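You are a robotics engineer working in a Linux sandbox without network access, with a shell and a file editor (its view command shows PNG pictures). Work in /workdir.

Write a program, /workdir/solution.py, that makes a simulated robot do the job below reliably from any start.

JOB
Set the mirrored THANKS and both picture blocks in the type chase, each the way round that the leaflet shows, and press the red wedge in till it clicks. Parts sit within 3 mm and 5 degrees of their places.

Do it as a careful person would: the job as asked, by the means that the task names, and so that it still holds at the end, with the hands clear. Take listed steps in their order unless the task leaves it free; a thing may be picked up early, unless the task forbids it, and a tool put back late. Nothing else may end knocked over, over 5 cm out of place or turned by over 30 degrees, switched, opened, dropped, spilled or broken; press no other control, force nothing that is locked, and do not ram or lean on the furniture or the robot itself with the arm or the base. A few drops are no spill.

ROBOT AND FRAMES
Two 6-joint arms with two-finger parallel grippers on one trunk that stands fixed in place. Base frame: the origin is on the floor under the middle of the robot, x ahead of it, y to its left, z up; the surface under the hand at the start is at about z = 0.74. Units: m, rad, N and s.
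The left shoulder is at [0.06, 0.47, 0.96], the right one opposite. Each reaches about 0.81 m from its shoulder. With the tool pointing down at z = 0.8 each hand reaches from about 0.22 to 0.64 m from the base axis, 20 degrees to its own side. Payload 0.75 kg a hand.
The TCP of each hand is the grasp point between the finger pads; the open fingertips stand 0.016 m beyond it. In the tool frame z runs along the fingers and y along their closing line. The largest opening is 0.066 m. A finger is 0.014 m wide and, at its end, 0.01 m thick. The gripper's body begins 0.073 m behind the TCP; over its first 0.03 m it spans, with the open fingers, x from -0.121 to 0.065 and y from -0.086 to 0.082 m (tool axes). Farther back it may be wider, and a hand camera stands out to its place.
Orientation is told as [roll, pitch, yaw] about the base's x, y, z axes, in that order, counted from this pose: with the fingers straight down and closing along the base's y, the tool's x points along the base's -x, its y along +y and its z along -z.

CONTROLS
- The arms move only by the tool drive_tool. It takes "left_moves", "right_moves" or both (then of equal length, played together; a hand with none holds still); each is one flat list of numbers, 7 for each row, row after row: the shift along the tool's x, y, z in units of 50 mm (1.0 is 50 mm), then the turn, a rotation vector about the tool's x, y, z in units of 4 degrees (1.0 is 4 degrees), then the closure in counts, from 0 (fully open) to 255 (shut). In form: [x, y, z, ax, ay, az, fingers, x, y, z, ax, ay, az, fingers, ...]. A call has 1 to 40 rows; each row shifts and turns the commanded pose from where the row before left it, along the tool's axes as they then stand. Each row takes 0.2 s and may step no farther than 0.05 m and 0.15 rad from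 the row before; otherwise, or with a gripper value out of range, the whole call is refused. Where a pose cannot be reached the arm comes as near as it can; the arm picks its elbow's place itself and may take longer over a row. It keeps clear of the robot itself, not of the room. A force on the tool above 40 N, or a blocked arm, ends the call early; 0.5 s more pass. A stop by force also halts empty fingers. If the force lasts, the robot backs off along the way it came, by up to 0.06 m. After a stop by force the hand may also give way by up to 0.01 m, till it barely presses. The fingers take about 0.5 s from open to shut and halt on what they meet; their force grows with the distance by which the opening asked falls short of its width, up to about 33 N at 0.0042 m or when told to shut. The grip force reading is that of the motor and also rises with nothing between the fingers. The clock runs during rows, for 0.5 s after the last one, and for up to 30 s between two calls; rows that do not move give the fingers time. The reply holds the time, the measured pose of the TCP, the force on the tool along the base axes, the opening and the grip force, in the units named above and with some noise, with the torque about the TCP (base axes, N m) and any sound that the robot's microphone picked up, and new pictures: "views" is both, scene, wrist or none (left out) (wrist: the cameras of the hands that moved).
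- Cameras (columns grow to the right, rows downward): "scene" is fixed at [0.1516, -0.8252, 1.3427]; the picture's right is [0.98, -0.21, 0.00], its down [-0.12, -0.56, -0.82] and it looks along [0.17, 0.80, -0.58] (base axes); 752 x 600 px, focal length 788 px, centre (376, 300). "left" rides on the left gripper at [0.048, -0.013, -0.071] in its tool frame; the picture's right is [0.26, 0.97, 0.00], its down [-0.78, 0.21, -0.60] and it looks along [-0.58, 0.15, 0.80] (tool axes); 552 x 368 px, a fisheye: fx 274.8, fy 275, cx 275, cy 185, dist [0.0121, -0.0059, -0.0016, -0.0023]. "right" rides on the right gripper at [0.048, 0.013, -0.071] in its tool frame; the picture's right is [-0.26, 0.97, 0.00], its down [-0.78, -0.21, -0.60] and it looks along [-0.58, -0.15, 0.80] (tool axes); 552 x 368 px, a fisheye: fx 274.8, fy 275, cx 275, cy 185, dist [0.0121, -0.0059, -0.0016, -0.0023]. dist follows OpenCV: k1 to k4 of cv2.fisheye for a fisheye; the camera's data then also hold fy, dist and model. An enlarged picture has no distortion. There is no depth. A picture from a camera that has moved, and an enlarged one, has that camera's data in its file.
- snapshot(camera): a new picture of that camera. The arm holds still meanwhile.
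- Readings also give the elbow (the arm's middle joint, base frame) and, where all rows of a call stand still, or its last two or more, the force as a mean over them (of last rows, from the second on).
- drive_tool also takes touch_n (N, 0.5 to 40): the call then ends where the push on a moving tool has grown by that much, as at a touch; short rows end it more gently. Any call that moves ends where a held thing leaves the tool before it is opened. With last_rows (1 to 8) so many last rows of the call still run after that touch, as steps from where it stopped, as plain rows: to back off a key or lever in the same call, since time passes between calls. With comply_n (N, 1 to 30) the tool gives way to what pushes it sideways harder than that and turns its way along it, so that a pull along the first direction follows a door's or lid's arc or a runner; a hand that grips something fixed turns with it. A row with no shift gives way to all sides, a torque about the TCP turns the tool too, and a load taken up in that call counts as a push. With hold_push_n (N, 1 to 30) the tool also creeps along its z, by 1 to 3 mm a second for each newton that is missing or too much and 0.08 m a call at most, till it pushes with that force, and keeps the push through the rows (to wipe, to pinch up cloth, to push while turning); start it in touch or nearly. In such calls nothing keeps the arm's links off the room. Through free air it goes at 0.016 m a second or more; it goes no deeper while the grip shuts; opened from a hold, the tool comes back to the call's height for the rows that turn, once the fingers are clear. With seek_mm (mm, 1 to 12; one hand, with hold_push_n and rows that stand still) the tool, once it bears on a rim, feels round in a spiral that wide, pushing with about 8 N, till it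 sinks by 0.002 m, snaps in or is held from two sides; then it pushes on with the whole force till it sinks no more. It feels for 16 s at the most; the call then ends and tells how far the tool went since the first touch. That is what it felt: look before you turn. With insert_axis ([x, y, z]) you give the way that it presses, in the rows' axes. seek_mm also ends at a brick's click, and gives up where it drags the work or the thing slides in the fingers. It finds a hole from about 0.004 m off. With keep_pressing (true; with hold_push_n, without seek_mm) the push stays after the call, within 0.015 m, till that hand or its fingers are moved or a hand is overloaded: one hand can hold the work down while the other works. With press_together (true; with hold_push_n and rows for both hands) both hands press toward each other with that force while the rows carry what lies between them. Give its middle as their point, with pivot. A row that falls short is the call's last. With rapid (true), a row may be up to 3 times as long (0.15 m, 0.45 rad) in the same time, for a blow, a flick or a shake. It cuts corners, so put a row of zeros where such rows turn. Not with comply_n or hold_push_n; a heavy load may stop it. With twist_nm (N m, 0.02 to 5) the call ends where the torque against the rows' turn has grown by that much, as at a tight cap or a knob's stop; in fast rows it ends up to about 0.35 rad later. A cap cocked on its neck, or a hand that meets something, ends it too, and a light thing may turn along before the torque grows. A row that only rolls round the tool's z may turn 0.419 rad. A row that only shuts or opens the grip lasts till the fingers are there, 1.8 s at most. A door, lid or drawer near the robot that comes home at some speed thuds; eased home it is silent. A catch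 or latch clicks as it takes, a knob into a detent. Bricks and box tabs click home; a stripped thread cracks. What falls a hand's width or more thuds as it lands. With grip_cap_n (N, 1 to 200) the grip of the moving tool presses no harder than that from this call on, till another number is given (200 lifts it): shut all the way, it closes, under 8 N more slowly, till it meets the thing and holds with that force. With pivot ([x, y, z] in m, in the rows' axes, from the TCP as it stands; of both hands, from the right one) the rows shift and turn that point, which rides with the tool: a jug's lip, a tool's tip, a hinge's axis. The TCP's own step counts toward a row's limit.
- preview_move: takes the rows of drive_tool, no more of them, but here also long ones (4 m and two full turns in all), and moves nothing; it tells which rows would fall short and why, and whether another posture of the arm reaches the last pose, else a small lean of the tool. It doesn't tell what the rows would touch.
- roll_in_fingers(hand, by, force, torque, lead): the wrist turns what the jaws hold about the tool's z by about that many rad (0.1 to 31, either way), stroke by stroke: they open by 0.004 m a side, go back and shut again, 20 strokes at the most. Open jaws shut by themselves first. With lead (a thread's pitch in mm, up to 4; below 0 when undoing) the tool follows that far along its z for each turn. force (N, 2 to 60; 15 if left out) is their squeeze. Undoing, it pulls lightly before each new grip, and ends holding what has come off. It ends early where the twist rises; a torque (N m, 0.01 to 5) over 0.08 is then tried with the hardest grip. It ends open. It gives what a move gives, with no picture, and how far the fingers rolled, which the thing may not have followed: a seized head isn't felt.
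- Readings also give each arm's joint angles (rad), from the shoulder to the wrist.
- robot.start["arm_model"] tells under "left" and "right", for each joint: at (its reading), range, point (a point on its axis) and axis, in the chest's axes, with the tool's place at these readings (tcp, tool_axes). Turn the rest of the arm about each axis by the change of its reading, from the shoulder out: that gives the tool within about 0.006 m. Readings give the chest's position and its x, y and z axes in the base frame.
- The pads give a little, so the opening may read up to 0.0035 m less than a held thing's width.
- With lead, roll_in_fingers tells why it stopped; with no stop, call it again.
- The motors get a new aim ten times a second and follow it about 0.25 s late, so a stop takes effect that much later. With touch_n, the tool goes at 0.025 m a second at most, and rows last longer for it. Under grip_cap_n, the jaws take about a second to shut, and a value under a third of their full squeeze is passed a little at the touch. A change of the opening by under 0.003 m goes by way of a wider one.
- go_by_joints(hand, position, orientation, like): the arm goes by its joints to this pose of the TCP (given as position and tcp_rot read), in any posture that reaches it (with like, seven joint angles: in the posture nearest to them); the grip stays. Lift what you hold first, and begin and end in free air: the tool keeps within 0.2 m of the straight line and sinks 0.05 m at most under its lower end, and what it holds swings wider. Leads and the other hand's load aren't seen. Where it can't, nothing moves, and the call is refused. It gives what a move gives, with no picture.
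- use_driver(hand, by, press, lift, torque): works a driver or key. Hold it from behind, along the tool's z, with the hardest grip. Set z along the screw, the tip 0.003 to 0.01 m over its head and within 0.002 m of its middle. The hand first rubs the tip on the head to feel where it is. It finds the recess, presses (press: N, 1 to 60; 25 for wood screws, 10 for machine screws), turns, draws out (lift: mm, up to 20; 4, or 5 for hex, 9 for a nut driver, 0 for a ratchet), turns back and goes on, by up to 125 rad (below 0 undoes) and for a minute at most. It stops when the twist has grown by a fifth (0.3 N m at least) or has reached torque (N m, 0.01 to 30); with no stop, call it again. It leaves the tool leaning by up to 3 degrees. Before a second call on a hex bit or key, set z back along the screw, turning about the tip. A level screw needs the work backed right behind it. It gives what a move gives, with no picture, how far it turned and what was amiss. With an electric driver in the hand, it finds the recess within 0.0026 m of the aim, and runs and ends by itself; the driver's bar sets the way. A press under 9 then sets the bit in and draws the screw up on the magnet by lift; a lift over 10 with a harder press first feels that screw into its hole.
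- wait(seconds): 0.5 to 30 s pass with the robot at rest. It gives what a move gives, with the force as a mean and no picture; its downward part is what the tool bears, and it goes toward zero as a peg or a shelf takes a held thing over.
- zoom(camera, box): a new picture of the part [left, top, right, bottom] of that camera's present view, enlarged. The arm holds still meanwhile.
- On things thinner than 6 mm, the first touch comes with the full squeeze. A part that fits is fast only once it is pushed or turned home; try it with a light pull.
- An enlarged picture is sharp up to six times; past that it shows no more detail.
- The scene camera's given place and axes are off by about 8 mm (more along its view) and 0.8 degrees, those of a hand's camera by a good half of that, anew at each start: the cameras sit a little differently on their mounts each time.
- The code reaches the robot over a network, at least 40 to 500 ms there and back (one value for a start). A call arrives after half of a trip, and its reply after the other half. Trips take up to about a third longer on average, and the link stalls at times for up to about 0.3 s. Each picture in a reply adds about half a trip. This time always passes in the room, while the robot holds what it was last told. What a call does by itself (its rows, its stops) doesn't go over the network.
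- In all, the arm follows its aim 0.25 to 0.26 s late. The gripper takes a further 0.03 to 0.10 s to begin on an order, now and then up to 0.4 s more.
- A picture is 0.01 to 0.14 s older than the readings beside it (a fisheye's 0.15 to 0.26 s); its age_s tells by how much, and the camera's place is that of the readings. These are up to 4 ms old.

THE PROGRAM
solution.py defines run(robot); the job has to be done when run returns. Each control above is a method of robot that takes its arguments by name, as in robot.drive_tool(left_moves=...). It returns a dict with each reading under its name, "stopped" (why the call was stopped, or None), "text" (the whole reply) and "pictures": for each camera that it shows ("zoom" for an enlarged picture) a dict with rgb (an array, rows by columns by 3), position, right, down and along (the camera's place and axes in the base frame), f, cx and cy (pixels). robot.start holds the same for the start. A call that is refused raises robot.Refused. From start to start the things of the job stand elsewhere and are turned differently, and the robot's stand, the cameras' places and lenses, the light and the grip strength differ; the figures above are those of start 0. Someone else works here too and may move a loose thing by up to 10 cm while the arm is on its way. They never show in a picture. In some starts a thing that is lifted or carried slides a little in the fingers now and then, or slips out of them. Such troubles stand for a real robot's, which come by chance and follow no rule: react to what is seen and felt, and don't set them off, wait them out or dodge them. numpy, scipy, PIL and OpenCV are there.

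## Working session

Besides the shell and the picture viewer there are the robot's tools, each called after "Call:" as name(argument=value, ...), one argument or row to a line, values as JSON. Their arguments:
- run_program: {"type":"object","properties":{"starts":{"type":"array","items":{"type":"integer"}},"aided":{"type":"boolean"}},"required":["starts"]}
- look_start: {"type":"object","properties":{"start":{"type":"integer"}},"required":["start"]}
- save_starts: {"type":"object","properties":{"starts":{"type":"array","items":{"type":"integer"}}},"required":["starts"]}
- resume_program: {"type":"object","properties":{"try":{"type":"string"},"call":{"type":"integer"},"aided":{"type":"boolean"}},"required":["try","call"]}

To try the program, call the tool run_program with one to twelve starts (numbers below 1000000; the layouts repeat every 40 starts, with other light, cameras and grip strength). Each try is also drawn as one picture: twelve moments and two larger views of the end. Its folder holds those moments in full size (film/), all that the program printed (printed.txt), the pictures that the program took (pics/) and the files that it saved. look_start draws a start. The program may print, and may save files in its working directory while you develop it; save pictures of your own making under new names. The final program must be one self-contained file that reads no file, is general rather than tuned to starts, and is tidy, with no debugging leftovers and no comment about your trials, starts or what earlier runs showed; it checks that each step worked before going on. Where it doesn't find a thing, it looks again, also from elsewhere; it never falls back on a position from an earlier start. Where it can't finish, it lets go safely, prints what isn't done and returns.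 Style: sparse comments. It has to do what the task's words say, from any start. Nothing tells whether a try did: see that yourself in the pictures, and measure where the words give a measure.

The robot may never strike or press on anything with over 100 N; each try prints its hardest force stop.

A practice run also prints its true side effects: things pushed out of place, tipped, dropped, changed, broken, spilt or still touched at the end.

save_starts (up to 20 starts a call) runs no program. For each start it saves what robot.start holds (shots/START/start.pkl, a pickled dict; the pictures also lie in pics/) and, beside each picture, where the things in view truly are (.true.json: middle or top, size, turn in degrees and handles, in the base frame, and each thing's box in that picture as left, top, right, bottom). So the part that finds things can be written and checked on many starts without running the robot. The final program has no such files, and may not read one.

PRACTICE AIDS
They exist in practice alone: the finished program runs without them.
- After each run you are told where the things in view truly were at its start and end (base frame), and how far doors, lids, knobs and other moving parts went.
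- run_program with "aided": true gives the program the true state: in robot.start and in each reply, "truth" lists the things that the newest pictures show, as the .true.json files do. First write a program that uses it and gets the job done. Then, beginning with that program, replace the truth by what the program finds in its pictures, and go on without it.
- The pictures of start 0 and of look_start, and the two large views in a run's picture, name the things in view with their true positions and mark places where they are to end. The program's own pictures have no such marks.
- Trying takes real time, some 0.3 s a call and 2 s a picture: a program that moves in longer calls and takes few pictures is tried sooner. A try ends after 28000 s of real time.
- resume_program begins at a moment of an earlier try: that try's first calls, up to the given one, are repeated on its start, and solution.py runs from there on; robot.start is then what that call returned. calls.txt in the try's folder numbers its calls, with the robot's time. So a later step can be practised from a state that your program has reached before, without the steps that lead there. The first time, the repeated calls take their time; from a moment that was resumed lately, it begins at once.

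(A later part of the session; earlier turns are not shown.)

```bash
cd /workdir && cat dev/src/a_geometry.py dev/src/b_vision.py
```

```text
"""Sets the mirrored THANKS, the two picture blocks and the red wedge in the type chase.

Lengths are in mm, angles in rad, poses are 4 x 4 matrices. The frame of a part or of the
chase has its origin in the middle of the underside; a part is the right way round when its
axes are those of the chase.
"""
import itertools
import re
from collections import Counter, namedtuple

import cv2
import numpy as np
from numpy.linalg import inv, norm
from scipy.ndimage import distance_transform_edt, gaussian_filter, map_coordinates
from scipy.optimize import least_squares
from scipy.signal import fftconvolve
from scipy.spatial import ConvexHull
from scipy.spatial.transform import Rotation

DEG = np.pi / 180
TABLE_Z = 740.0
TIP = 16.0
CHASE_SIZE = (175.0, 115.9, 15.0)
FLOOR_Z = 6.0
POCKETS = {'row': (-71.4, 71.45, -41.5, -10.35), 'fern': (-71.4, 9.48, 10.4, 43.6),
           'daisy': (20.27, 71.45, 10.4, 43.6)}
LETTERS = 'SKNAHT'
WOOD_Z, GLYPH_Z = 20.3, 23.0
SIZES = {'S': (20.5, 30, WOOD_Z), 'K': (22.5, 30, WOOD_Z), 'N': (21.8, 30, WOOD_Z),
         'A': (24.0, 30, WOOD_Z), 'H': (21.2, 30, WOOD_Z), 'T': (19.8, 30, WOOD_Z),
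         'fern': (80.0, 32, WOOD_Z), 'daisy': (50.0, 32, WOOD_Z), 'wedge': (12.0, 30, 20.7)}
WEDGE_FOOT, WEDGE_KNEE = 5.0, 7.4

# Outlines of the raised faces, x,y in 0.1 mm; a semicolon begins a hole.
GLYPHS = {
    'S': '-20,125 -39,119 -64,103 -75,86 -82,69 -82,49 -29,49 -21,68 -9,76 5,76 20,70 25,60 22,47 '
         '13,41 -52,22 -74,3 -85,-23 -88,-49 -84,-70 -76,-91 -51,-116 -12,-126 38,-121 68,-104 '
         '85,-74 88,-39 33,-39 30,-59 22,-66 11,-70 -16,-67 -25,-62 -28,-53 -21,-42 -3,-34 '
         '38,-24 57,-14 75,4 86,38 84,72 67,103 36,122 13,125',
    'K': '-95,125 -33,21 -97,-125 -30,-125 9,-35 40,-68 40,-125 97,-125 97,125 40,125 40,23 -24,125',
    'N': '-94,125 -94,-125 -40,-125 39,-3 39,-125 94,-125 94,125 40,125 -39,3 -39,125',
    'A': '36,125 -36,125 -105,-125 -43,-125 -33,-90 34,-90 43,-125 105,-125; 1,52 21,-35 -20,-35',
    'H': '-91,125 -91,-125 -33,-125 -33,-30 33,-30 33,-125 91,-125 91,125 33,125 33,34 -33,34 -33,125',
    'T': '-84,125 -84,63 -27,63 -27,-125 27,-125 27,63 84,63 84,125',
    'fern': '-375,-36 -348,-83 -323,-108 -301,-100 -287,-62 -261,-109 -228,-145 -206,-107 -201,-76 '
            '-164,-129 -147,-123 -133,-83 -106,-117 -91,-123 -67,-77 -34,-112 -8,-65 24,-100 52,-59 '
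            '80,-80 102,-44 134,-70 160,-38 187,-51 208,-27 233,-37 253,-20 274,-26 294,-11 '
            '314,-19 376,5 329,27 311,22 296,38 271,30 253,49 227,38 207,63 179,47 161,75 140,66 '
            '129,49 107,89 80,78 68,111 57,122 35,107 17,81 3,123 -7,134 -28,117 -51,77 -64,112 '
            '-78,123 -101,108 -109,86 -118,120 -142,146 -182,81 -194,124 -214,142 -234,118 '
            '-257,70 -290,105 -308,98 -340,47 -345,2',
    'daisy': '219,28 186,42 199,66 197,82 178,84 142,71 140,109 126,130 105,116 84,133 64,102 '
             '43,108 35,98 35,72 43,46 -4,49 -39,31 -56,15 -45,2 -107,6 -60,36 -26,84 -16,109 '
             '-55,101 -90,83 -126,43 -140,12 -217,23 -220,14 -112,-9 16,-16 -6,-40 -16,-67 -1,-75 '
             '29,-73 23,-113 35,-134 64,-112 82,-122 97,-109 118,-123 138,-86 174,-100 181,-79 '
             '173,-52 210,-36 193,-7 214,13'}

TABLE, GREEN, STEEL, WOOD = (100, 132, 170), (62, 88, 76), (205, 200, 195), (215, 178, 122)
METAL, RED, BLACK = (92, 92, 88), (195, 62, 52), (42, 42, 43)


class Trouble(Exception):
    """A step went wrong, and the scene has to be looked at anew."""


# ---------------------------------------------------------------- poses

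def shift(x=0.0, y=0.0, z=0.0):
    steps = np.stack(np.broadcast_arrays(x, y, z), -1)
    pose = np.zeros(steps.shape[:-1] + (4, 4)) + np.eye(4)
    pose[..., :3, 3] = steps
    return pose


def turn(x=0.0, y=0.0, z=0.0):
    vectors = np.stack(np.broadcast_arrays(x, y, z), -1)
    pose = np.zeros(vectors.shape[:-1] + (4, 4)) + np.eye(4)
    pose[..., :3, :3] = Rotation.from_rotvec(vectors.reshape(-1, 3)).as_matrix().reshape(vectors.shape + (3,))
    return pose


def nudge(step):
    return shift(*step[:3]) @ turn(*step[3:])


def offset(pose):
    return np.r_[pose[:3, 3], Rotation.from_matrix(pose[:3, :3]).as_rotvec()]


def blend(first, second, share):
    return first @ nudge(offset(inv(first) @ second) * share)


def flat(x, y, yaw=0.0):
    return shift(x, y, TABLE_Z) @ turn(z=yaw)


def yaw_of(pose):
    return np.arctan2(pose[1, 0] - pose[0, 1], pose[0, 0] + pose[1, 1])


def levelled(pose):
    return flat(pose[0, 3], pose[1, 3], yaw_of(pose))


def apply(pose, points):
    if np.ndim(points) == 1:
        return apply(pose, [points])[..., 0, :]
    return np.asarray(points, float) @ np.swapaxes(pose[..., :3, :3], -1, -2) + pose[..., None, :3, 3]


def unit(vectors):
    return vectors / (norm(vectors, axis=-1, keepdims=True) + 1e-12)


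def box(x0, x1, y0, y1, z0, z1):
    return np.array(list(itertools.product((x0, x1), (y0, y1), (z0, z1))), float)


def grid(xs, ys, z):
    return np.stack(np.broadcast_arrays(xs[:, None], ys, z), -1)


UPRIGHT, DOWN = np.eye(4), turn(y=np.pi)
# Turns that lay a part on each of its faces, and that lean it from there onto each of its edges.
FACES = turn(np.array([0, 0, 0, 90, -90, 180]) * DEG, np.array([0, 90, -90, 0, 0, 0]) * DEG)
EDGES = (turn(np.array([30, -30, 0, 0]) * DEG, np.array([0, 0, 30, -30]) * DEG) @ FACES[:, None]).reshape(-1, 4, 4)


# ---------------------------------------------------------------- shapes

class Shape:
    """Coloured convex solids, perhaps with a raised glyph, and points along all their edges."""

    def __init__(self, solids, glyph=None, spacing=1.5, lowest=-np.inf):
        self.solids, self.glyph, edges = [], None, []
        for corners, colour in solids:
            hull = ConvexHull(corners)
            self.solids.append((np.unique(hull.equations.round(5), axis=0), np.array(colour, float)))
            for i, j in itertools.combinations(range(len(hull.simplices)), 2):
                shared = sorted(set(hull.simplices[i]) & set(hull.simplices[j]))
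                if len(shared) == 2 and hull.equations[i, :3] @ hull.equations[j, :3] < 0.99:
                    edges.append(corners[shared])
        if glyph:
            rings = [np.array([p.split(',') for p in ring.split()], np.int32) for ring in glyph.split(';')]
            self.glyph = np.zeros((400, 900), np.uint8)
            cv2.fillPoly(self.glyph, [ring + (450, 200) for ring in rings], 1)
            for ring, z in itertools.product(rings, (WOOD_Z, GLYPH_Z)):
                ring = np.c_[ring / 10, np.full(len(ring), z)]
                edges += list(np.stack([ring, np.roll(ring, 1, axis=0)], 1))
        points, tangents = [], []
        for a, b in edges:
            count = max(1, int(norm(b - a) / spacing))
            points += [a + (b - a) * (k + 0.5) / count for k in range(count)]
            tangents += [unit(b - a)] * count
        keep = np.array(points)[:, 2] > lowest
        self.points, self.tangents = np.array(points)[keep], np.array(tangents)[keep]
        corners = np.concatenate([corners for corners, _ in solids] + edges)
        self.corners = corners[ConvexHull(corners).vertices]
        self.bounds = corners.min(0), corners.max(0)

    def cast(self, eye, rays, up):
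        """Distance and colour at which rays from the eye meet the shape."""
        depth, colours = np.full(len(rays), np.inf), np.zeros((len(rays), 3))
        for planes, colour in self.solids:
            slope = rays @ planes[:, :3].T + 1e-12
            reach = -(planes[:, :3] @ eye + planes[:, 3]) / slope
            entries = np.where(slope < 0, reach, -np.inf)
            entry = entries.max(1)
            hit = (entry > 0) & (entry < depth) & (entry < np.where(slope > 0, reach, np.inf).min(1))
            light = np.where(planes[:, :3] @ up > 0.6, 1.0, 0.5)
            depth[hit], colours[hit] = entry[hit], light[entries[hit].argmax(1), None] * colour
        if self.glyph is not None:
            for z in np.linspace(GLYPH_Z, WOOD_Z + 0.02, 6):
                reach = (z - eye[2]) / (rays[:, 2] + 1e-12)
                cell = np.clip((eye[:2] + reach[:, None] * rays[:, :2]) * 10 + (450.5, 200.5), 0, (899, 399))
                hit = self.glyph[cell[:, 1].astype(int), cell[:, 0].astype(int)] > 0
                hit &= (reach > 0) & (reach < depth)
                depth[hit], colours[hit] = reach[hit], np.multiply(METAL, 1.0 if z == GLYPH_Z else 0.6)
        return depth, colours


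def part_shape(name):
    x, y, z = np.multiply(SIZES[name], (0.5, 0.5, 1))
    if name == 'wedge':
        foot = box(-WEDGE_FOOT / 2, WEDGE_FOOT / 2, -y, y, 0, 0)[::2]
        return Shape([(np.r_[box(-x, x, -y, y, WEDGE_KNEE, z), foot], RED)], spacing=0.8)
    return Shape([(box(-x, x, -y, y, 0, z), WOOD)], GLYPHS[name])


def chase_shape():
    x, y, z = np.multiply(CHASE_SIZE, (0.5, 0.5, 1))
    row, fern, daisy = POCKETS.values()
    bars = [(-x, x, -y, row[2]), (-x, x, row[3], fern[2]), (-x, x, fern[3], y),
            (-x, row[0], -y, y), (row[1], x, -y, y), (fern[1], daisy[0], row[3], y)]
    solids = [(box(*bar, 0 if k != 1 else 1, z), GREEN) for k, bar in enumerate(bars)]
    solids += [(box(*pocket, FLOOR_Z - 0.1, FLOOR_Z), STEEL) for pocket in POCKETS.values()]
    return Shape(solids, spacing=3.0)


def finger_corners(side, opening):
    """One finger's end in the tool's frame."""
    return np.array([(x, side * (opening / 2 + y), TIP - s) for s in (0, 75)
                     for x in (5 + 0.19 * s, -5 - 0.376 * s) for y in (0.106 * s, 1.7 + 0.457 * s)])


def middle_of(name, pose):
    return apply(pose, np.mean(SHAPES[name].bounds, axis=0))


def stances(name, turns=FACES):
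    """The part turned in these ways, and standing with its middle over the origin."""
    return shift(*-middle_of(name, turns)[:, :2].T, -apply(turns, SHAPES[name].corners)[..., 2].min(1)) @ turns


def resting(name, pose):
    """The nearest pose in which the part lies flat on the table."""
    stance = max(stances(name), key=lambda stance: stance[2, :3] @ pose[2, :3])
    return flat(*middle_of(name, pose)[:2], yaw_of(pose @ inv(stance))) @ stance


def spun(name, pose, angle):
    """A pose turned about the vertical through the thing's middle."""
    middle = shift(*middle_of(name, pose))
    return middle @ turn(z=angle) @ inv(middle) @ pose


def squared(name, pose):
    """The nearest pose in which the part doesn't lean."""
    level = resting(name, pose)
    return shift(*middle_of(name, pose) - middle_of(name, level)) @ level


SHAPES = {name: part_shape(name) for name in SIZES}
SHAPES['chase'] = chase_shape()
SHAPES['tips'] = Shape([(finger_corners(side, 66.1), BLACK) for side in (1, -1)], spacing=0.7, lowest=TIP - 22)
SHAPES.update({side: Shape([(finger_corners(side, 0), BLACK)], spacing=20) for side in (1, -1)})


# ---------------------------------------------------------------- seeing

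def features(rgb):
    """Warmth, redness and a little brightness: what tells the materials apart in sun and shade."""
    r, g, b = np.moveaxis(np.asarray(rgb, np.float32), -1, 0)
    total = r + g + b + 90
    return np.stack([(r - b) / total, 0.6 * (r + b - 2 * g) / total, 0.13 * np.log(total)], -1)


def render(scene, eye, rays):
    """Distance and colour along rays into a scene, which maps the names of shapes to poses."""
    depth, colours = np.full(len(rays), np.inf), np.tile(np.array(TABLE, float), (len(rays), 1))
    for name, pose in scene.items():
        near, seen = SHAPES[name].cast(apply(inv(pose), eye), rays @ pose[:3, :3], pose[2, :3])
        hit = near < depth
        depth[hit], colours[hit] = near[hit], seen[hit]
    return depth, colours


def correlation(images, patterns):
    """Normalised correlation of each image with its pattern at every place, channel by channel."""
    patterns = patterns - patterns.mean((1, 2), keepdims=True)
    rows, columns = patterns.shape[1:3]
    mean, square = (np.array([cv2.blur(one, (columns, rows), anchor=(0, 0))[:1 - rows, :1 - columns] for one in values])
                    for values in (images, images * images))
    spread = ((square - mean * mean).sum(-1, keepdims=True) + 2e-4) * rows * columns
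    own = (patterns ** 2).sum((1, 2, 3), keepdims=True) + 1e-9
    return fftconvolve(images, patterns[:, ::-1, ::-1], 'valid', axes=(1, 2)) / np.sqrt(spread * own)


ALL_YAWS = np.arange(36) * 10 * DEG
LOOSE, LEVEL, FREE = (12, 12, 25, 0.08, 0.08, 0.1), (4, 4, 3, 0.008, 0.008, 0.1), (6, 6, 6, 0.2, 0.2, 0.2)
Fit = namedtuple('Fit', 'pose score count worst')
Find = namedtuple('Find', 'quality name pose stance')


class View:
    """An enlarged picture, with the pose of its camera and the arm and joint angles that it was taken with."""

    def __init__(self, picture, camera, arm=None, q=None):
        self.rgb, self.focal = picture['rgb'], picture['f']
        self.centre = np.array([picture['cx'], picture['cy']]) - 0.35
        self.features = features(cv2.GaussianBlur(self.rgb.astype(np.float32), (0, 0), 0.9))
        self.camera, self.arm, self.q = camera, arm, q

    @property
    def eye(self):
        return self.camera[:3, 3]

    @property
    def middle(self):
        return self.on_plane([np.divide(self.rgb.shape[1::-1], 2)], 0)[0, :2]

    def pixels(self, points):
        local = apply(inv(self.camera), points)
        return self.focal * local[..., :2] / np.maximum(local[..., 2:], 1e-6) + self.centre

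    def rays(self, pixels):
        local = np.c_[(pixels - self.centre) / self.focal, np.ones(len(pixels))]
        return unit(local) @ self.camera[:3, :3].T

    def inside(self, pixels):
        return ((pixels > 1) & (pixels < np.subtract(self.rgb.shape[1::-1], 2))).all(-1)

    def sample(self, pixels):
        where = [pixels[..., 1], pixels[..., 0]]
        return np.stack([map_coordinates(self.features[..., k], where, order=1, mode='nearest')
                         for k in range(3)], -1)

    def on_plane(self, pixels, height):
        rays = self.rays(np.asarray(pixels))
        return self.eye + rays * ((TABLE_Z + height - self.eye[2]) / np.minimum(rays[:, 2:], -0.01))

    def warp(self, image, corner, step, shape):
        """An image of this view, laid out on a plane: rows along the corner's x, columns along its y."""
        lens = np.array([[self.focal, 0, self.centre[0]], [0, self.focal, self.centre[1]], [0, 0, 1]])
        plane = lens @ (inv(self.camera) @ corner)[:3, [1, 0, 3]] * (step, step, 1)
        return cv2.warpPerspective(image, plane, tuple(shape[::-1]), flags=cv2.INTER_LINEAR | cv2.WARP_INVERSE_MAP)

    def blue(self):
        """The pixels that show the table top, less small patches such as those printed on a leaflet."""
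        coldest = self.features[..., 0] <= np.percentile(self.features[..., 0], 10)
        usual = np.median(self.features[coldest], axis=0)
        warmth, redness, light = np.moveaxis(self.features - usual, -1, 0)
        mask = (warmth < max(0.045, -usual[0] / 2)) & (abs(redness) < 0.03) & (light > -0.09) & (usual[0] < -0.02)
        _, labels, stats, _ = cv2.connectedComponentsWithStats(cv2.erode(mask.astype(np.uint8), None))
        side = 50 * self.focal / (self.eye[2] - TABLE_Z)
        return cv2.dilate(((labels > 0) & (stats[labels, cv2.CC_STAT_AREA] > side ** 2)).astype(np.uint8), None)

    def warm(self):
        """The pixels at or near wood or red."""
        warmth = self.features[..., 0] - min(np.median(self.features[..., 0]), 0.02).clip(-0.02)
        return cv2.dilate((warmth > 0.085).astype(np.uint8), None, iterations=int(3 * self.focal / (self.eye[2] - TABLE_Z)))

    def silhouettes(self, things, margin):
        mask = np.zeros(self.rgb.shape[:2], np.uint8)
        for name, pose in things.items():
            corners = SHAPES[name].corners
            pixels = self.pixels(apply(pose, corners + margin * np.sign(corners - corners.mean(0))))
            if abs(pixels).max() < 5000:
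                cv2.fillConvexPoly(mask, cv2.convexHull(pixels.astype(np.int32)), 1)
        return mask

    def search(self, name, stance, centre, radius, yaws, scene):
        """Matches a shape's expected look near a place, and gives (score, pose) for each yaw, best first."""
        corners = apply(stance, SHAPES[name].corners)
        step = 2.5 if name == 'chase' else 0.8
        half, reach = (abs(corners[:, :2]).max(0) / step).astype(int) + 4, int(radius / step)
        top, frames = corners[:, 2].max() - 1, flat(*centre, yaws)
        cells = grid(*(np.arange(-n, n + 1) * step for n in half), top)
        image = cv2.GaussianBlur(self.features, (0, 0), 0.3 * step * self.focal / norm(self.eye - (*centre, TABLE_Z)))
        image -= np.median(image[::8, ::8], (0, 1))
        seen = np.array([self.warp(image, corner, step, 2 * (half + reach) + 1)
                         for corner in frames @ shift(*-(half + reach) * step, top)])
        wanted = np.array([render({**scene, name: frame @ stance}, self.eye, unit(points - self.eye))[1]
                           for frame, points in zip(frames, apply(frames, cells.reshape(-1, 3)))])
        wanted = gaussian_filter(features(wanted).reshape(-1, *cells.shape), (0, 0.9, 0.9, 0))
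        scores = np.maximum(correlation(seen, wanted).sum(-1), 0)
        if name in GLYPHS and stance[2, 2] > 0.95:
            # The glyph counts in any colours, since glare can turn it white.
            face = np.s_[:, 5:-5, 5:-5]
            scores = np.sqrt(scores * norm(correlation(seen[face], wanted[face][..., :1]), axis=-1))
        scores = scores.reshape(len(frames), -1)
        poses = frames @ shift(*(np.array(np.divmod(scores.argmax(1), 2 * reach + 1)) - reach) * step) @ stance
        return sorted(zip(scores.max(1), poses), key=lambda found: -found[0])

    def identify(self, guesses, centre, radius, yaws=ALL_YAWS, scene=None):
        """The likeliest of these (name, stance) near a place, best first."""
        scene, matches, found = scene or {}, [], []
        around = self.sample(self.pixels(grid(*(c + np.linspace(-radius, radius, 15) for c in centre), TABLE_Z + 12)))
        for name, stance in guesses:
            if name != 'wedge' or around[..., 1].max() > 0.06:
                matches += [(score, name, pose, stance)
                            for score, pose in self.search(name, stance, centre, radius, yaws, scene)[:6]]
        for score, name, pose, stance in sorted(matches, key=lambda match: -match[0]):
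            if len(found) < 6 and score > 0.4 and not any(
                    one.stance is stance and one.name == name and norm(offset(inv(pose) @ one.pose)[3:]) < 0.4
                    for one in found):
                level = abs(stance[2, :3]).max() > 0.998 and apply(stance, SHAPES[name].corners)[:, 2].min() < 4
                if name == 'chase':
                    fit = self.fit(name, pose, LOOSE, scene, 6)
                elif level:
                    fit = self.fit(name, pose, (np.reshape(LEVEL, (2, 3)) @ abs(stance[:3, :3])).ravel(), scene, 2)
                else:
                    fit = self.fit(name, self.fit(name, pose, FREE, scene).pose, FREE, scene, 2)
                found.append(Find(score * fit.score, name, fit.pose, stance))
        return sorted(found, key=lambda one: -one.quality)

    def recognise(self, name, pose, radius, yaws, scene):
        """Looks for a part near a pose, and turned by these angles from it."""
        centre, yaw = middle_of(name, pose)[:2], yaw_of(pose)
        return self.identify([(name, inv(flat(*centre, yaw)) @ pose)], centre, radius, yaw + np.array(yaws) * DEG, scene)

    def outline(self, name, pose, scene):
        """The shape's edge points that should show, their normals in the picture and the step in colour."""
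        shape, scene = SHAPES[name], {**scene, name: pose}
        local, points = shape.points, apply(pose, shape.points)
        pixels = self.pixels(points)
        along = unit(self.pixels(points + 0.1 * shape.tangents @ pose[:3, :3].T) - pixels)
        distance = norm(points - self.eye, axis=1)
        keep = self.inside(pixels) & (render(scene, self.eye, unit(points - self.eye))[0] > distance - 0.4)
        local, pixels, normals = local[keep], pixels[keep], along[keep] @ [[0, 1], [-1, 0]]
        scale = self.focal / np.median(distance)
        far = max(0.6 * scale, 2.0)
        probes = pixels + np.array([-far, -0.15 * scale, 0.15 * scale, far])[:, None, None] * normals
        seen = features(render(scene, self.eye, self.rays(probes.reshape(-1, 2)))[1]).reshape(4, -1, 3)
        steps = seen[2] - seen[1]
        size = norm(steps, axis=1)
        clean = np.maximum(norm(seen[0] - seen[1], axis=1), norm(seen[3] - seen[2], axis=1)) < 0.6 * size
        keep = clean & (size > 0.055)
        return local[keep], normals[keep], steps[keep], scale

    def profiles(self, pixels, normals, steps, reach):
        """How much of the expected step shows at each half pixel across the edges."""
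        places = np.arange(-np.ceil(reach) - 1.5, np.ceil(reach) + 1.6, 0.5)
        seen = self.sample(pixels[:, None] + places[:, None] * normals[:, None])
        level = np.einsum('ijk,ik->ij', seen, steps) / (steps ** 2).sum(1, keepdims=True)
        return places[3:-3], level[:, 6:] - level[:, :-6]

    def fit(self, name, guess, slack, scene=None, reach=3.0, anchor=None):
        """Fits a shape to the picture's edges; slack is the doubt about the anchor, in its own axes."""
        pose, scene = guess, scene or {}
        anchor = guess if anchor is None else anchor
        ranges = [r for r in (reach, reach / 2, reach / 4) if r > 0.7] + [0.7, 0.5]
        for stage, span in enumerate(ranges):
            local, normals, steps, scale = self.outline(name, pose, scene)
            if len(local) < 12:
                return Fit(guess, 0.0, 0, 0.0)
            span = max(span * scale, 2.0)
            pixels = self.pixels(apply(pose, local))
            places, strength = self.profiles(pixels, normals, steps, span)
            rows, expected = np.arange(len(local)), np.zeros(len(local))
            if stage == 0:
                grid = np.linspace(-span, span, 31)
                moves = np.clip(np.array(list(itertools.product(grid, grid))) @ normals.T, -span, span)
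                votes = np.clip(strength, 0, 0.5)[rows, np.rint((moves - places[0]) * 2).astype(int)].sum(1)
                expected = moves[votes.argmax()]
            near = np.exp(-((places - expected[:, None]) / (span * (0.5 if stage == 0 else 1.2))) ** 2)
            best = np.clip((strength * near).argmax(1), 1, len(places) - 2)
            before, peak, after = (strength[rows, best + k] for k in (-1, 0, 1))
            found = places[best] + np.clip(0.25 * (after - before) / np.maximum(2 * peak - before - after, 1e-3), -1, 1)
            edges = pixels + found[:, None] * normals
            trust = np.clip(peak / 0.4 - 0.2, 0, 1) / (0.6 * scale) ** 2
            # Blur moves every edge toward its dark side; by how much is fitted along with the pose.
            bloom = np.clip(self.sample(edges + 2 * normals)[:, 2] - self.sample(edges - 2 * normals)[:, 2], -0.2, 0.2) / 0.2
            miss = expected - found
            for _ in range(4):
                weights = trust / (1 + (miss / max(0.2 * span, 0.5)) ** 2) ** 2
                now = self.pixels(apply(pose, local))
                slopes = np.array([((self.pixels(apply(pose @ nudge(step), local)) - now) * normals).sum(1) / 1e-4
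                                   for step in np.eye(6) * 1e-4] + [bloom])
                miss = ((now - edges) * normals).sum(1)
                prior = 1 / np.square([*slack, 1.0])
                step = -np.linalg.solve(slopes * weights @ slopes.T + np.diag(prior),
                                        slopes @ (weights * miss) + prior * np.r_[offset(inv(anchor) @ pose), 0])
                pose, miss = pose @ nudge(step[:6]), miss + step @ slopes
        good = np.clip(peak / 0.25, 0, 1) * np.exp(-(miss / max(0.3 * scale, 1.0)) ** 2)
        # A fit that has slid along its long edges still scores well, but not on the edges across them.
        across = (normals @ np.array([np.cos(ALL_YAWS), np.sin(ALL_YAWS)])) ** 6
        return Fit(pose, good.mean(), len(local), ((good @ across + 1) / (across.sum(0) + 2)).min())
```

```bash
cd /workdir && cat dev/src/c_arm.py dev/src/d_room.py
```

```text
# ---------------------------------------------------------------- one arm

LOWEST = np.array([-3.0, -1.75, 0.45, -3.0, 0.25, -2.98])
HIGHEST = np.array([3.0, 1.19, 2.9, 3.0, 2.15, 2.98])
DEAD_BAND = np.array([5.5, 12.0, 5.8, 1.6, 1.4, 4.2]) / 1000
TRIM_LIMIT = np.array([8, 12, 15, 15, 20, 15]) / 1000
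COMPLIANCE, WEIGHT = 3.6e-6, 10.3
TIPS_ON_TCP = shift(x=2.5)
SHOULDER, ELBOW = np.array([60.0, 470.0, 960.0]), (59.55, 300.0)
FOREARM, HAND = 300.0, 199.7


def reading(reply, hand):
    pose = shift(*np.multiply(reply[hand + '_position'], 1000))
    pose[:3, :3] = Rotation.from_euler('xyz', reply[hand + '_tcp_rot']).as_matrix()
    return pose @ DOWN


def told_camera(picture):
    pose = shift(*np.multiply(picture['position'], 1000))
    pose[:3, :3] = Rotation.from_matrix(np.transpose([picture[k] for k in ('right', 'down', 'along')])).as_matrix()
    return pose


def closure_for(opening):
    return float(np.clip(255 * (1 - opening / 66.1), 0, 255))


class Arm:
    """An arm with what has been learnt of its joints' offsets and of its camera's seat."""

    def __init__(self, robot, hand, sounds):
        self.robot, self.hand, self.sounds = robot, hand, sounds
        self.side = 1 if hand == 'right' else -1
        self.shoulder = SHOULDER * (1, -self.side, 1)
        self.lens = robot.start['pictures'][hand]
        self.told_mount = inv(reading(robot.start, hand)) @ told_camera(self.lens)
        self.mount = inv(TIPS_ON_TCP) @ self.told_mount
        self.errors, self.reading_bias = np.zeros(12), np.eye(4)
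        self.aim, self.heading, self.trim = None, np.zeros(6), np.zeros(6)
        self.closure, self.parked, self.adrift = 0.0, False, True
        self.load, self.held = None, None
        self.read(robot.start)

    def forward(self, q):
        s, q = self.side, np.moveaxis(q, -1, 0)
        return (shift(*self.shoulder) @ turn(z=s * q[0]) @ turn(y=q[1]) @ shift(ELBOW[0], 0, ELBOW[1])
                @ turn(y=q[2]) @ shift(z=FOREARM) @ turn(z=s * q[3]) @ turn(y=q[4]) @ turn(z=s * q[5])
                @ shift(z=HAND))

    def inverse(self, pose):
        x, y, z = np.moveaxis(apply(pose, (0, 0, -HAND)) - self.shoulder, -1, 0)
        upper, crook, s = np.hypot(*ELBOW), np.arctan2(*ELBOW), self.side
        bend = np.arccos(np.clip((x * x + y * y + z * z - upper ** 2 - FOREARM ** 2) / (2 * upper * FOREARM), -1, 1))
        swing = np.arctan2(y, x)
        lift = np.arctan2(np.hypot(x, y), z) - np.arctan2(FOREARM * np.sin(bend), upper + FOREARM * np.cos(bend))
        rest = turn(y=-lift - bend) @ turn(z=-swing) @ pose
        return np.stack([s * swing, lift - crook, bend + crook, s * np.arctan2(rest[..., 1, 2], rest[..., 0, 2]),
                         np.arccos(np.clip(rest[..., 2, 2], -1, 1)),
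                         s * np.arctan2(rest[..., 2, 1], -rest[..., 2, 0])], -1)

    def tool_at(self, q):
        return shift(*self.errors[9:]) @ self.forward(q + self.errors[:6]) @ TIPS_ON_TCP

    def camera_at(self, q):
        return self.tool_at(q) @ shift(z=TIP) @ turn(*self.errors[6:9]) @ shift(z=-TIP) @ self.mount

    def joints_for(self, tool):
        return self.inverse(shift(*-self.errors[9:]) @ tool @ inv(TIPS_ON_TCP)) - self.errors[:6]

    def margin(self, q):
        """How far the nearest joint is from the end of its useful range."""
        return np.minimum(q - LOWEST, HIGHEST - q).min(-1)

    def jacobian(self, q, point=(0, 0, 0)):
        places = apply(self.tool_at(q + 1e-5 * np.eye(7, 6)), point)
        return (places[:6] - places[6]).T / 1e-5

    @property
    def tool(self):
        return self.tool_at(self.q)

    @property
    def part(self):
        return self.tool @ self.held

    def read(self, reply):
        self.q = self.inverse(reading(reply, self.hand) @ self.reading_bias)
        self.opening = reply[self.hand + '_grip_width'] * 1000
        self.force = np.array(reply[self.hand + '_force'])
        self.reply = reply

    def call(self, control, **arguments):
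        try:
            reply = getattr(self.robot, control)(**arguments)
        except self.robot.Refused as refusal:
            self.adrift = True
            raise Trouble(f'{control} was refused: {refusal}')
        self.sounds += re.findall('snap|click|pop', str(reply.get('heard')))
        return reply

    def play(self, aims, closure=None, rest=1, **options):
        """Sends the commanded pose through these joint angles."""
        self.closure = self.closure if closure is None else closure
        rows, last, ahead = [], self.aim, list(aims)[::-1]
        while ahead:
            step = offset(inv(self.forward(last)) @ self.forward(ahead[-1]))
            if norm(step[:3]) > 40 or max(norm(step[3:]), *abs(ahead[-1] - last)) > 0.14:
                ahead.append((last + ahead[-1]) / 2)
            else:
                last = ahead.pop()
                rows.append(([*step[:3] / 50, *step[3:] / (4 * DEG), self.closure], last))
        rows += [([0] * 6 + [self.closure], last)] * rest
        for first in range(0, len(rows), 40):
            batch = rows[first:first + 40]
            moves = [float(value) for row, _ in batch for value in row]
            self.read(self.call('drive_tool', **{self.hand + '_moves': moves}, **options))
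            self.aim = batch[-1][1]
            if self.reply['stopped'] or 'out of reach' in self.reply['text']:
                self.aim, self.adrift = self.q + COMPLIANCE * WEIGHT * self.jacobian(self.q)[2], True
                raise Trouble(f'the {self.hand} arm stopped: {self.reply["stopped"] or "out of reach"}')

    def follow(self, path, push=0.0, **options):
        """Takes the joints along a path, allowing for their sag and friction, with a downward push in N."""
        aims, last = [], self.q
        for q in path:
            self.heading = np.clip(self.heading + (q - last) / 5e-4, -1, 1)
            aims.append(q + COMPLIANCE * (WEIGHT - push) * self.jacobian(q)[2] + self.heading * DEAD_BAND + self.trim)
            last = q
        self.play(aims, **options)
        if not push:
            self.trim = np.clip(self.trim + 0.4 * (last - self.q), -TRIM_LIMIT, TRIM_LIMIT)

    def go(self, goal, step=4.0, **options):
        """Takes the hand straight to a pose, by this many mm a row."""
        tool = self.tool
        count = int(norm(goal[:3, 3] - tool[:3, 3]) / step) + 1
        self.follow(self.joints_for(np.array([blend(tool, goal, (k + 1) / count) for k in range(count)])), **options)

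    def reach(self, goal, **options):
        """Goes to a pose in free air, and tries again if it ends well off."""
        for _ in range(3):
            self.go(goal, **options)
            if norm(apply(inv(goal) @ self.tool, (0, 0, TIP)) - (0, 0, TIP)) < 2.2:
                break

    def relax(self):
        """Takes the strain off the joints, so that the hand doesn't spring aside when it lets go."""
        self.heading, self.trim = np.zeros(6), np.zeros(6)
        self.follow([self.q], push=1.0)

    def glide(self, start, end):
        """Joint angles that take the hand straight from one posture to another."""
        first, last = self.forward(start), self.forward(end)
        count = int(max(norm(last[:3, 3] - first[:3, 3]) / 25, abs(end - start).max() / 0.1)) + 1
        shares = np.linspace(0, 1, count + 1)[1:]
        poses = first + shares[:, None, None] * (last - first)
        poses[:, :3, 2] = unit(poses[:, :3, 2])
        path = self.inverse(poses)
        path[:, 5] = start[5] + shares * (end[5] - start[5])
        return path

    def take_over(self):
        """A short move by the joints, after which the commanded pose is known."""
        pose = shift(z=15) @ reading(self.reply, self.hand)
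        self.read(self.call(
            'go_by_joints', hand=self.hand, position=(pose[:3, 3] / 1000).tolist(), like=self.reply[self.hand + '_joint angles'],
            orientation=Rotation.from_matrix((pose @ DOWN)[:3, :3]).as_euler('xyz').tolist()))
        self.aim, self.adrift = self.inverse(pose), bool(self.reply['stopped'])

    def open_to(self, opening):
        self.play([], closure=closure_for(opening), rest=3)

    def zoom_on(self, point, half):
        """An enlarged picture that reaches this far to each side of a point."""
        return self.zoom(point + box(-half, half, -half, half, 0, 0) @ self.camera_at(self.q)[:3, :3].T)

    def zoom(self, points):
        """An enlarged picture that covers these points as far as the camera sees them."""
        local = apply(inv(self.camera_at(self.q)), points)
        angle = np.arctan2(norm(local[:, :2], axis=1), local[:, 2])
        radius = angle * np.polyval([*self.lens['dist'][::-1], 1], angle ** 2) * self.lens['f']
        pixels = unit(local[:, :2]) * radius[:, None] + (self.lens['cx'], self.lens['cy'])
        size = np.array(self.lens['rgb'].shape[1::-1])
        low, high = np.clip(pixels.min(0), 0, size), np.clip(pixels.max(0), 0, size)
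        extent = np.clip(0.92 * (high - low), 92, size)
        low = np.clip((low + high - extent) / 2, 0, size - extent)
        picture = self.call('zoom', camera=self.hand, box=[int(v) for v in (*low, *(low + extent))])['pictures']['zoom']
        pose = told_camera(picture) @ inv(self.told_mount)
        self.reading_bias = blend(self.reading_bias, inv(reading(self.reply, self.hand)) @ pose, 0.1)
        self.q = self.inverse(pose)
        return View(picture, self.camera_at(self.q), self, self.q)

    def fingertips(self):
        """Where the open fingers show, against where the camera's seat has them."""
        view = self.zoom(apply(self.tool, box(-12, 14, -45, 45, 5, TIP + 4)))
        view.camera = self.mount
        ray = unit((0, 0, TIP) - view.eye)
        return max((view.fit('tips', shift(*ray * depth), (8, 8, 8, 0.01, 0.01, 0.01), reach=10, anchor=np.eye(4))
                    for depth in range(-18, 19, 3)), key=lambda fit: fit.score)


def calibrate(sightings, chase):
    """Fits the arms' errors, and the chase's pose, to (arm, joints, chase as its camera saw it)."""
    arms = list(dict.fromkeys(arm for arm, _, _ in sightings))
    doubt = np.array([0.01, 0.01, 0.015, 0.04, 0.04, 0.05, 0.008, 0.008, 0.008, 3, 3, 3])

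    def misses(values):
        pose, found = flat(*values[:3]), []
        for arm, errors in zip(arms, values[4:].reshape(-1, 12)):
            arm.errors = errors + np.r_[np.zeros(11), values[3]]
            found.append(errors / doubt)
        for arm, q, seen in sightings:
            miss = offset(inv(pose) @ arm.camera_at(q) @ seen) / (0.6, 0.6, 0.8, 0.003, 0.003, 0.002)
            found.append(miss / (1 + miss @ miss / 25) ** 0.4)
        return np.concatenate(found + [values[3:4] / 20])

    start = np.r_[chase[:2, 3], yaw_of(chase), 0, np.zeros(12 * len(arms))]
    values = least_squares(misses, start, x_scale=np.r_[10, 10, 0.03, 5, np.tile(doubt, len(arms))]).x
    misses(values)
    return flat(*values[:3])


# ---------------------------------------------------------------- the room

CELL, TALLEST, LEAFLET_LEAN = 5.0, 270.0, 22 * DEG
STAND_FRONT, STAND_HEIGHT = 175.0, 95.0
CELLS = grid(np.arange(100, 900, CELL), np.arange(-750, 750, CELL), TABLE_Z)
# Balls (x, y, z, radius) in the tool's frame that cover the fingers, then the hand and its cameras.
FINGER_BALLS = np.array([(0, 24, 8, 8), (0, -24, 8, 8), (-3, 32, -20, 17), (-3, -32, -20, 17)], float)
HAND_BALLS = np.array([(x, side * y, z, radius) for side in (1, -1) for x, y, z, radius in (
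    (-5, 42, -54, 22), (-12, 72, -84, 15), (12, 72, -84, 15), (0, 38, -88, 28), (52, 13, -76, 15),
    (-96, 8, -112, 28))] + [(-55, 0, -122, 18), (0, 0, -120, 40), (0, 0, -165, 42), (0, 0, -200, 50)], float)


def look_up(table, points):
    places = np.moveaxis((points - CELLS[0, 0]) / CELL, -1, 0)[:table.ndim]
    return map_coordinates(table, places.reshape(table.ndim, -1), order=1, mode='nearest').reshape(places.shape[1:])


def distance_to(things, points):
    """How far points are from the nearest of these things, each taken as a box; below 0 inside."""
    least = np.full(points.shape[:-1], 500.0)
    for name, pose in things.items():
        low, high = SHAPES[name].bounds
        beyond = abs(apply(inv(pose), points) - (low + high) / 2) - (high - low) / 2
        least = np.minimum(least, norm(np.maximum(beyond, 0), axis=-1) + np.minimum(beyond.max(-1), 0))
    return least


def footprint(name, poses):
    """Points all over the ground that an upright thing covers, at half the chase's height."""
    low, high = SHAPES[name].bounds
    xs, ys = (np.linspace(a, b, int((b - a) / 7) + 2) for a, b in zip(low[:2], high[:2]))
    return apply(poses, grid(xs, ys, CHASE_SIZE[2] / 2).reshape(-1, 3))


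def gap(name, poses, things):
    return distance_to(things, footprint(name, poses)).min(-1)


def opened(mask, radius):
    """The part of a mask that discs of this radius can fill."""
    return mask & (distance_transform_edt(distance_transform_edt(mask) <= radius) <= radius + 0.5)


def spots(views, known):
    """Middle and radius of each small unknown thing on the table or the chase, also close to a large one."""
    layout = shift(*CELLS[0, 0]) @ shift(z=14), CELL / 2, np.multiply(CELLS.shape[:2], 2)
    parts = {name: pose for name, pose in known.items() if name != 'chase'}
    free = np.sum([view.warp(view.blue() | view.silhouettes(parts, 3) | view.silhouettes(known, 3) & ~view.warm(), *layout)
                   for view in views], axis=0)
    seen = np.sum([view.warp(np.ones(view.rgb.shape[:2], np.uint8), *layout) for view in views], axis=0)
    other = free <= 0.35 * seen
    count, labels = cv2.connectedComponents(opened(other & ~opened(other, 12), 1.5).astype(np.uint8))
    for label in range(1, count):
        points = np.argwhere((labels == label) & (seen > 0)) * CELL / 2 + CELLS[0, 0, :2]
        if len(points) > 30:
            centre, radius = cv2.minEnclosingCircle(points.astype(np.float32))
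            if radius < 80 and abs(centre[1]) < 560:
                yield np.array(centre), radius


def leaflet_feet(table):
    """Middle, normal and length of the long straight edges at which the leaning leaflets end the free table."""
    ends = CELLS[:-8][table[:-8] & ~np.any([table[k:len(table) - 8 + k] for k in range(1, 9)], axis=0)][:, :2]
    ends = ends[np.argsort(ends[:, 1])]
    ends = ends[ends[:, 0] < ends[:, 0].max() - 60]
    while len(ends):
        runs = []
        for angle in np.arange(-30, 30) * DEG:
            outward = np.array([np.cos(angle), np.sin(angle)])
            for level in np.unique((ends @ outward / 3).round()) * 3:
                near = np.flatnonzero(abs(ends @ outward - level) < 6)
                run = max(np.split(near, np.flatnonzero(np.diff(ends[near, 1]) > 45) + 1), key=len)
                runs.append((len(run) - np.std(ends[run] @ outward), run, outward))
        _, run, outward = max(runs, key=lambda entry: entry[0])
        if len(run) * CELL < 200:
            return
        middle = (ends[run[0]] + ends[run[-1]]) / 2
        yield middle + outward * np.mean((ends[run] - middle) @ outward), outward, 2 * norm(ends[run[0]] - middle)
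        ends = np.delete(ends, run, axis=0)


class Room:
    """Where the table is free, and how high whatever else stands on it may be."""

    def __init__(self):
        self.set(np.full(CELLS.shape[:2], TALLEST), np.zeros(CELLS.shape[:2], bool))

    def set(self, heights, table):
        self.heights, self.inland = heights, distance_transform_edt(table) * CELL
        taken = heights[..., None] > np.arange(0, TALLEST + 130, CELL)
        self.space = distance_transform_edt(~taken) * CELL - CELL / 2

    def carve(self, views, things):
        """Space is free wherever a camera saw the table, or a thing of the job, through it."""
        heights = np.full(CELLS.shape[:2], TALLEST)
        for view in views:
            free = view.blue() | view.silhouettes(things, 6)
            for z in np.arange(0, TALLEST, 10):
                seen = view.warp(free, shift(*CELLS[0, 0]) @ shift(z=z), CELL, heights.shape) > 0
                heights[seen] = np.minimum(heights[seen], z)
        table = heights == 0
        hull = cv2.convexHull(np.argwhere(table)[:, ::-1].astype(np.int32))
        depth = cv2.fillConvexPoly(np.zeros(table.shape, np.uint8), hull, 1).cumsum(0)
        heights[(depth <= 3) & (depth[-1] > 20)] = 0
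        heights[CELLS[..., 0] < STAND_FRONT] = STAND_HEIGHT
        heights[norm(abs(CELLS[..., :2]) - SHOULDER[:2], axis=-1) < 90] = TALLEST
        for foot, outward, span in leaflet_feet(table):
            behind = (CELLS[..., :2] - foot) @ outward
            within = (behind > 0) & (abs((CELLS[..., :2] - foot) @ (-outward[1], outward[0])) < span / 2 + CELL)
            heights[within] = np.minimum(behind[within] / np.tan(LEAFLET_LEAN), TALLEST)
        self.set(heights, table)

    def clearance(self, tools):
        """The least distance from the hand to anything that isn't part of the job."""
        balls = np.r_[FINGER_BALLS, HAND_BALLS]
        centres = apply(tools, balls[:, :3])
        above = (centres[..., 2] - balls[:, 3] - TABLE_Z - GLYPH_Z)[..., len(FINGER_BALLS):]
        return np.minimum((look_up(self.space, centres) - balls[:, 3]).min(-1), above.min(-1))
```

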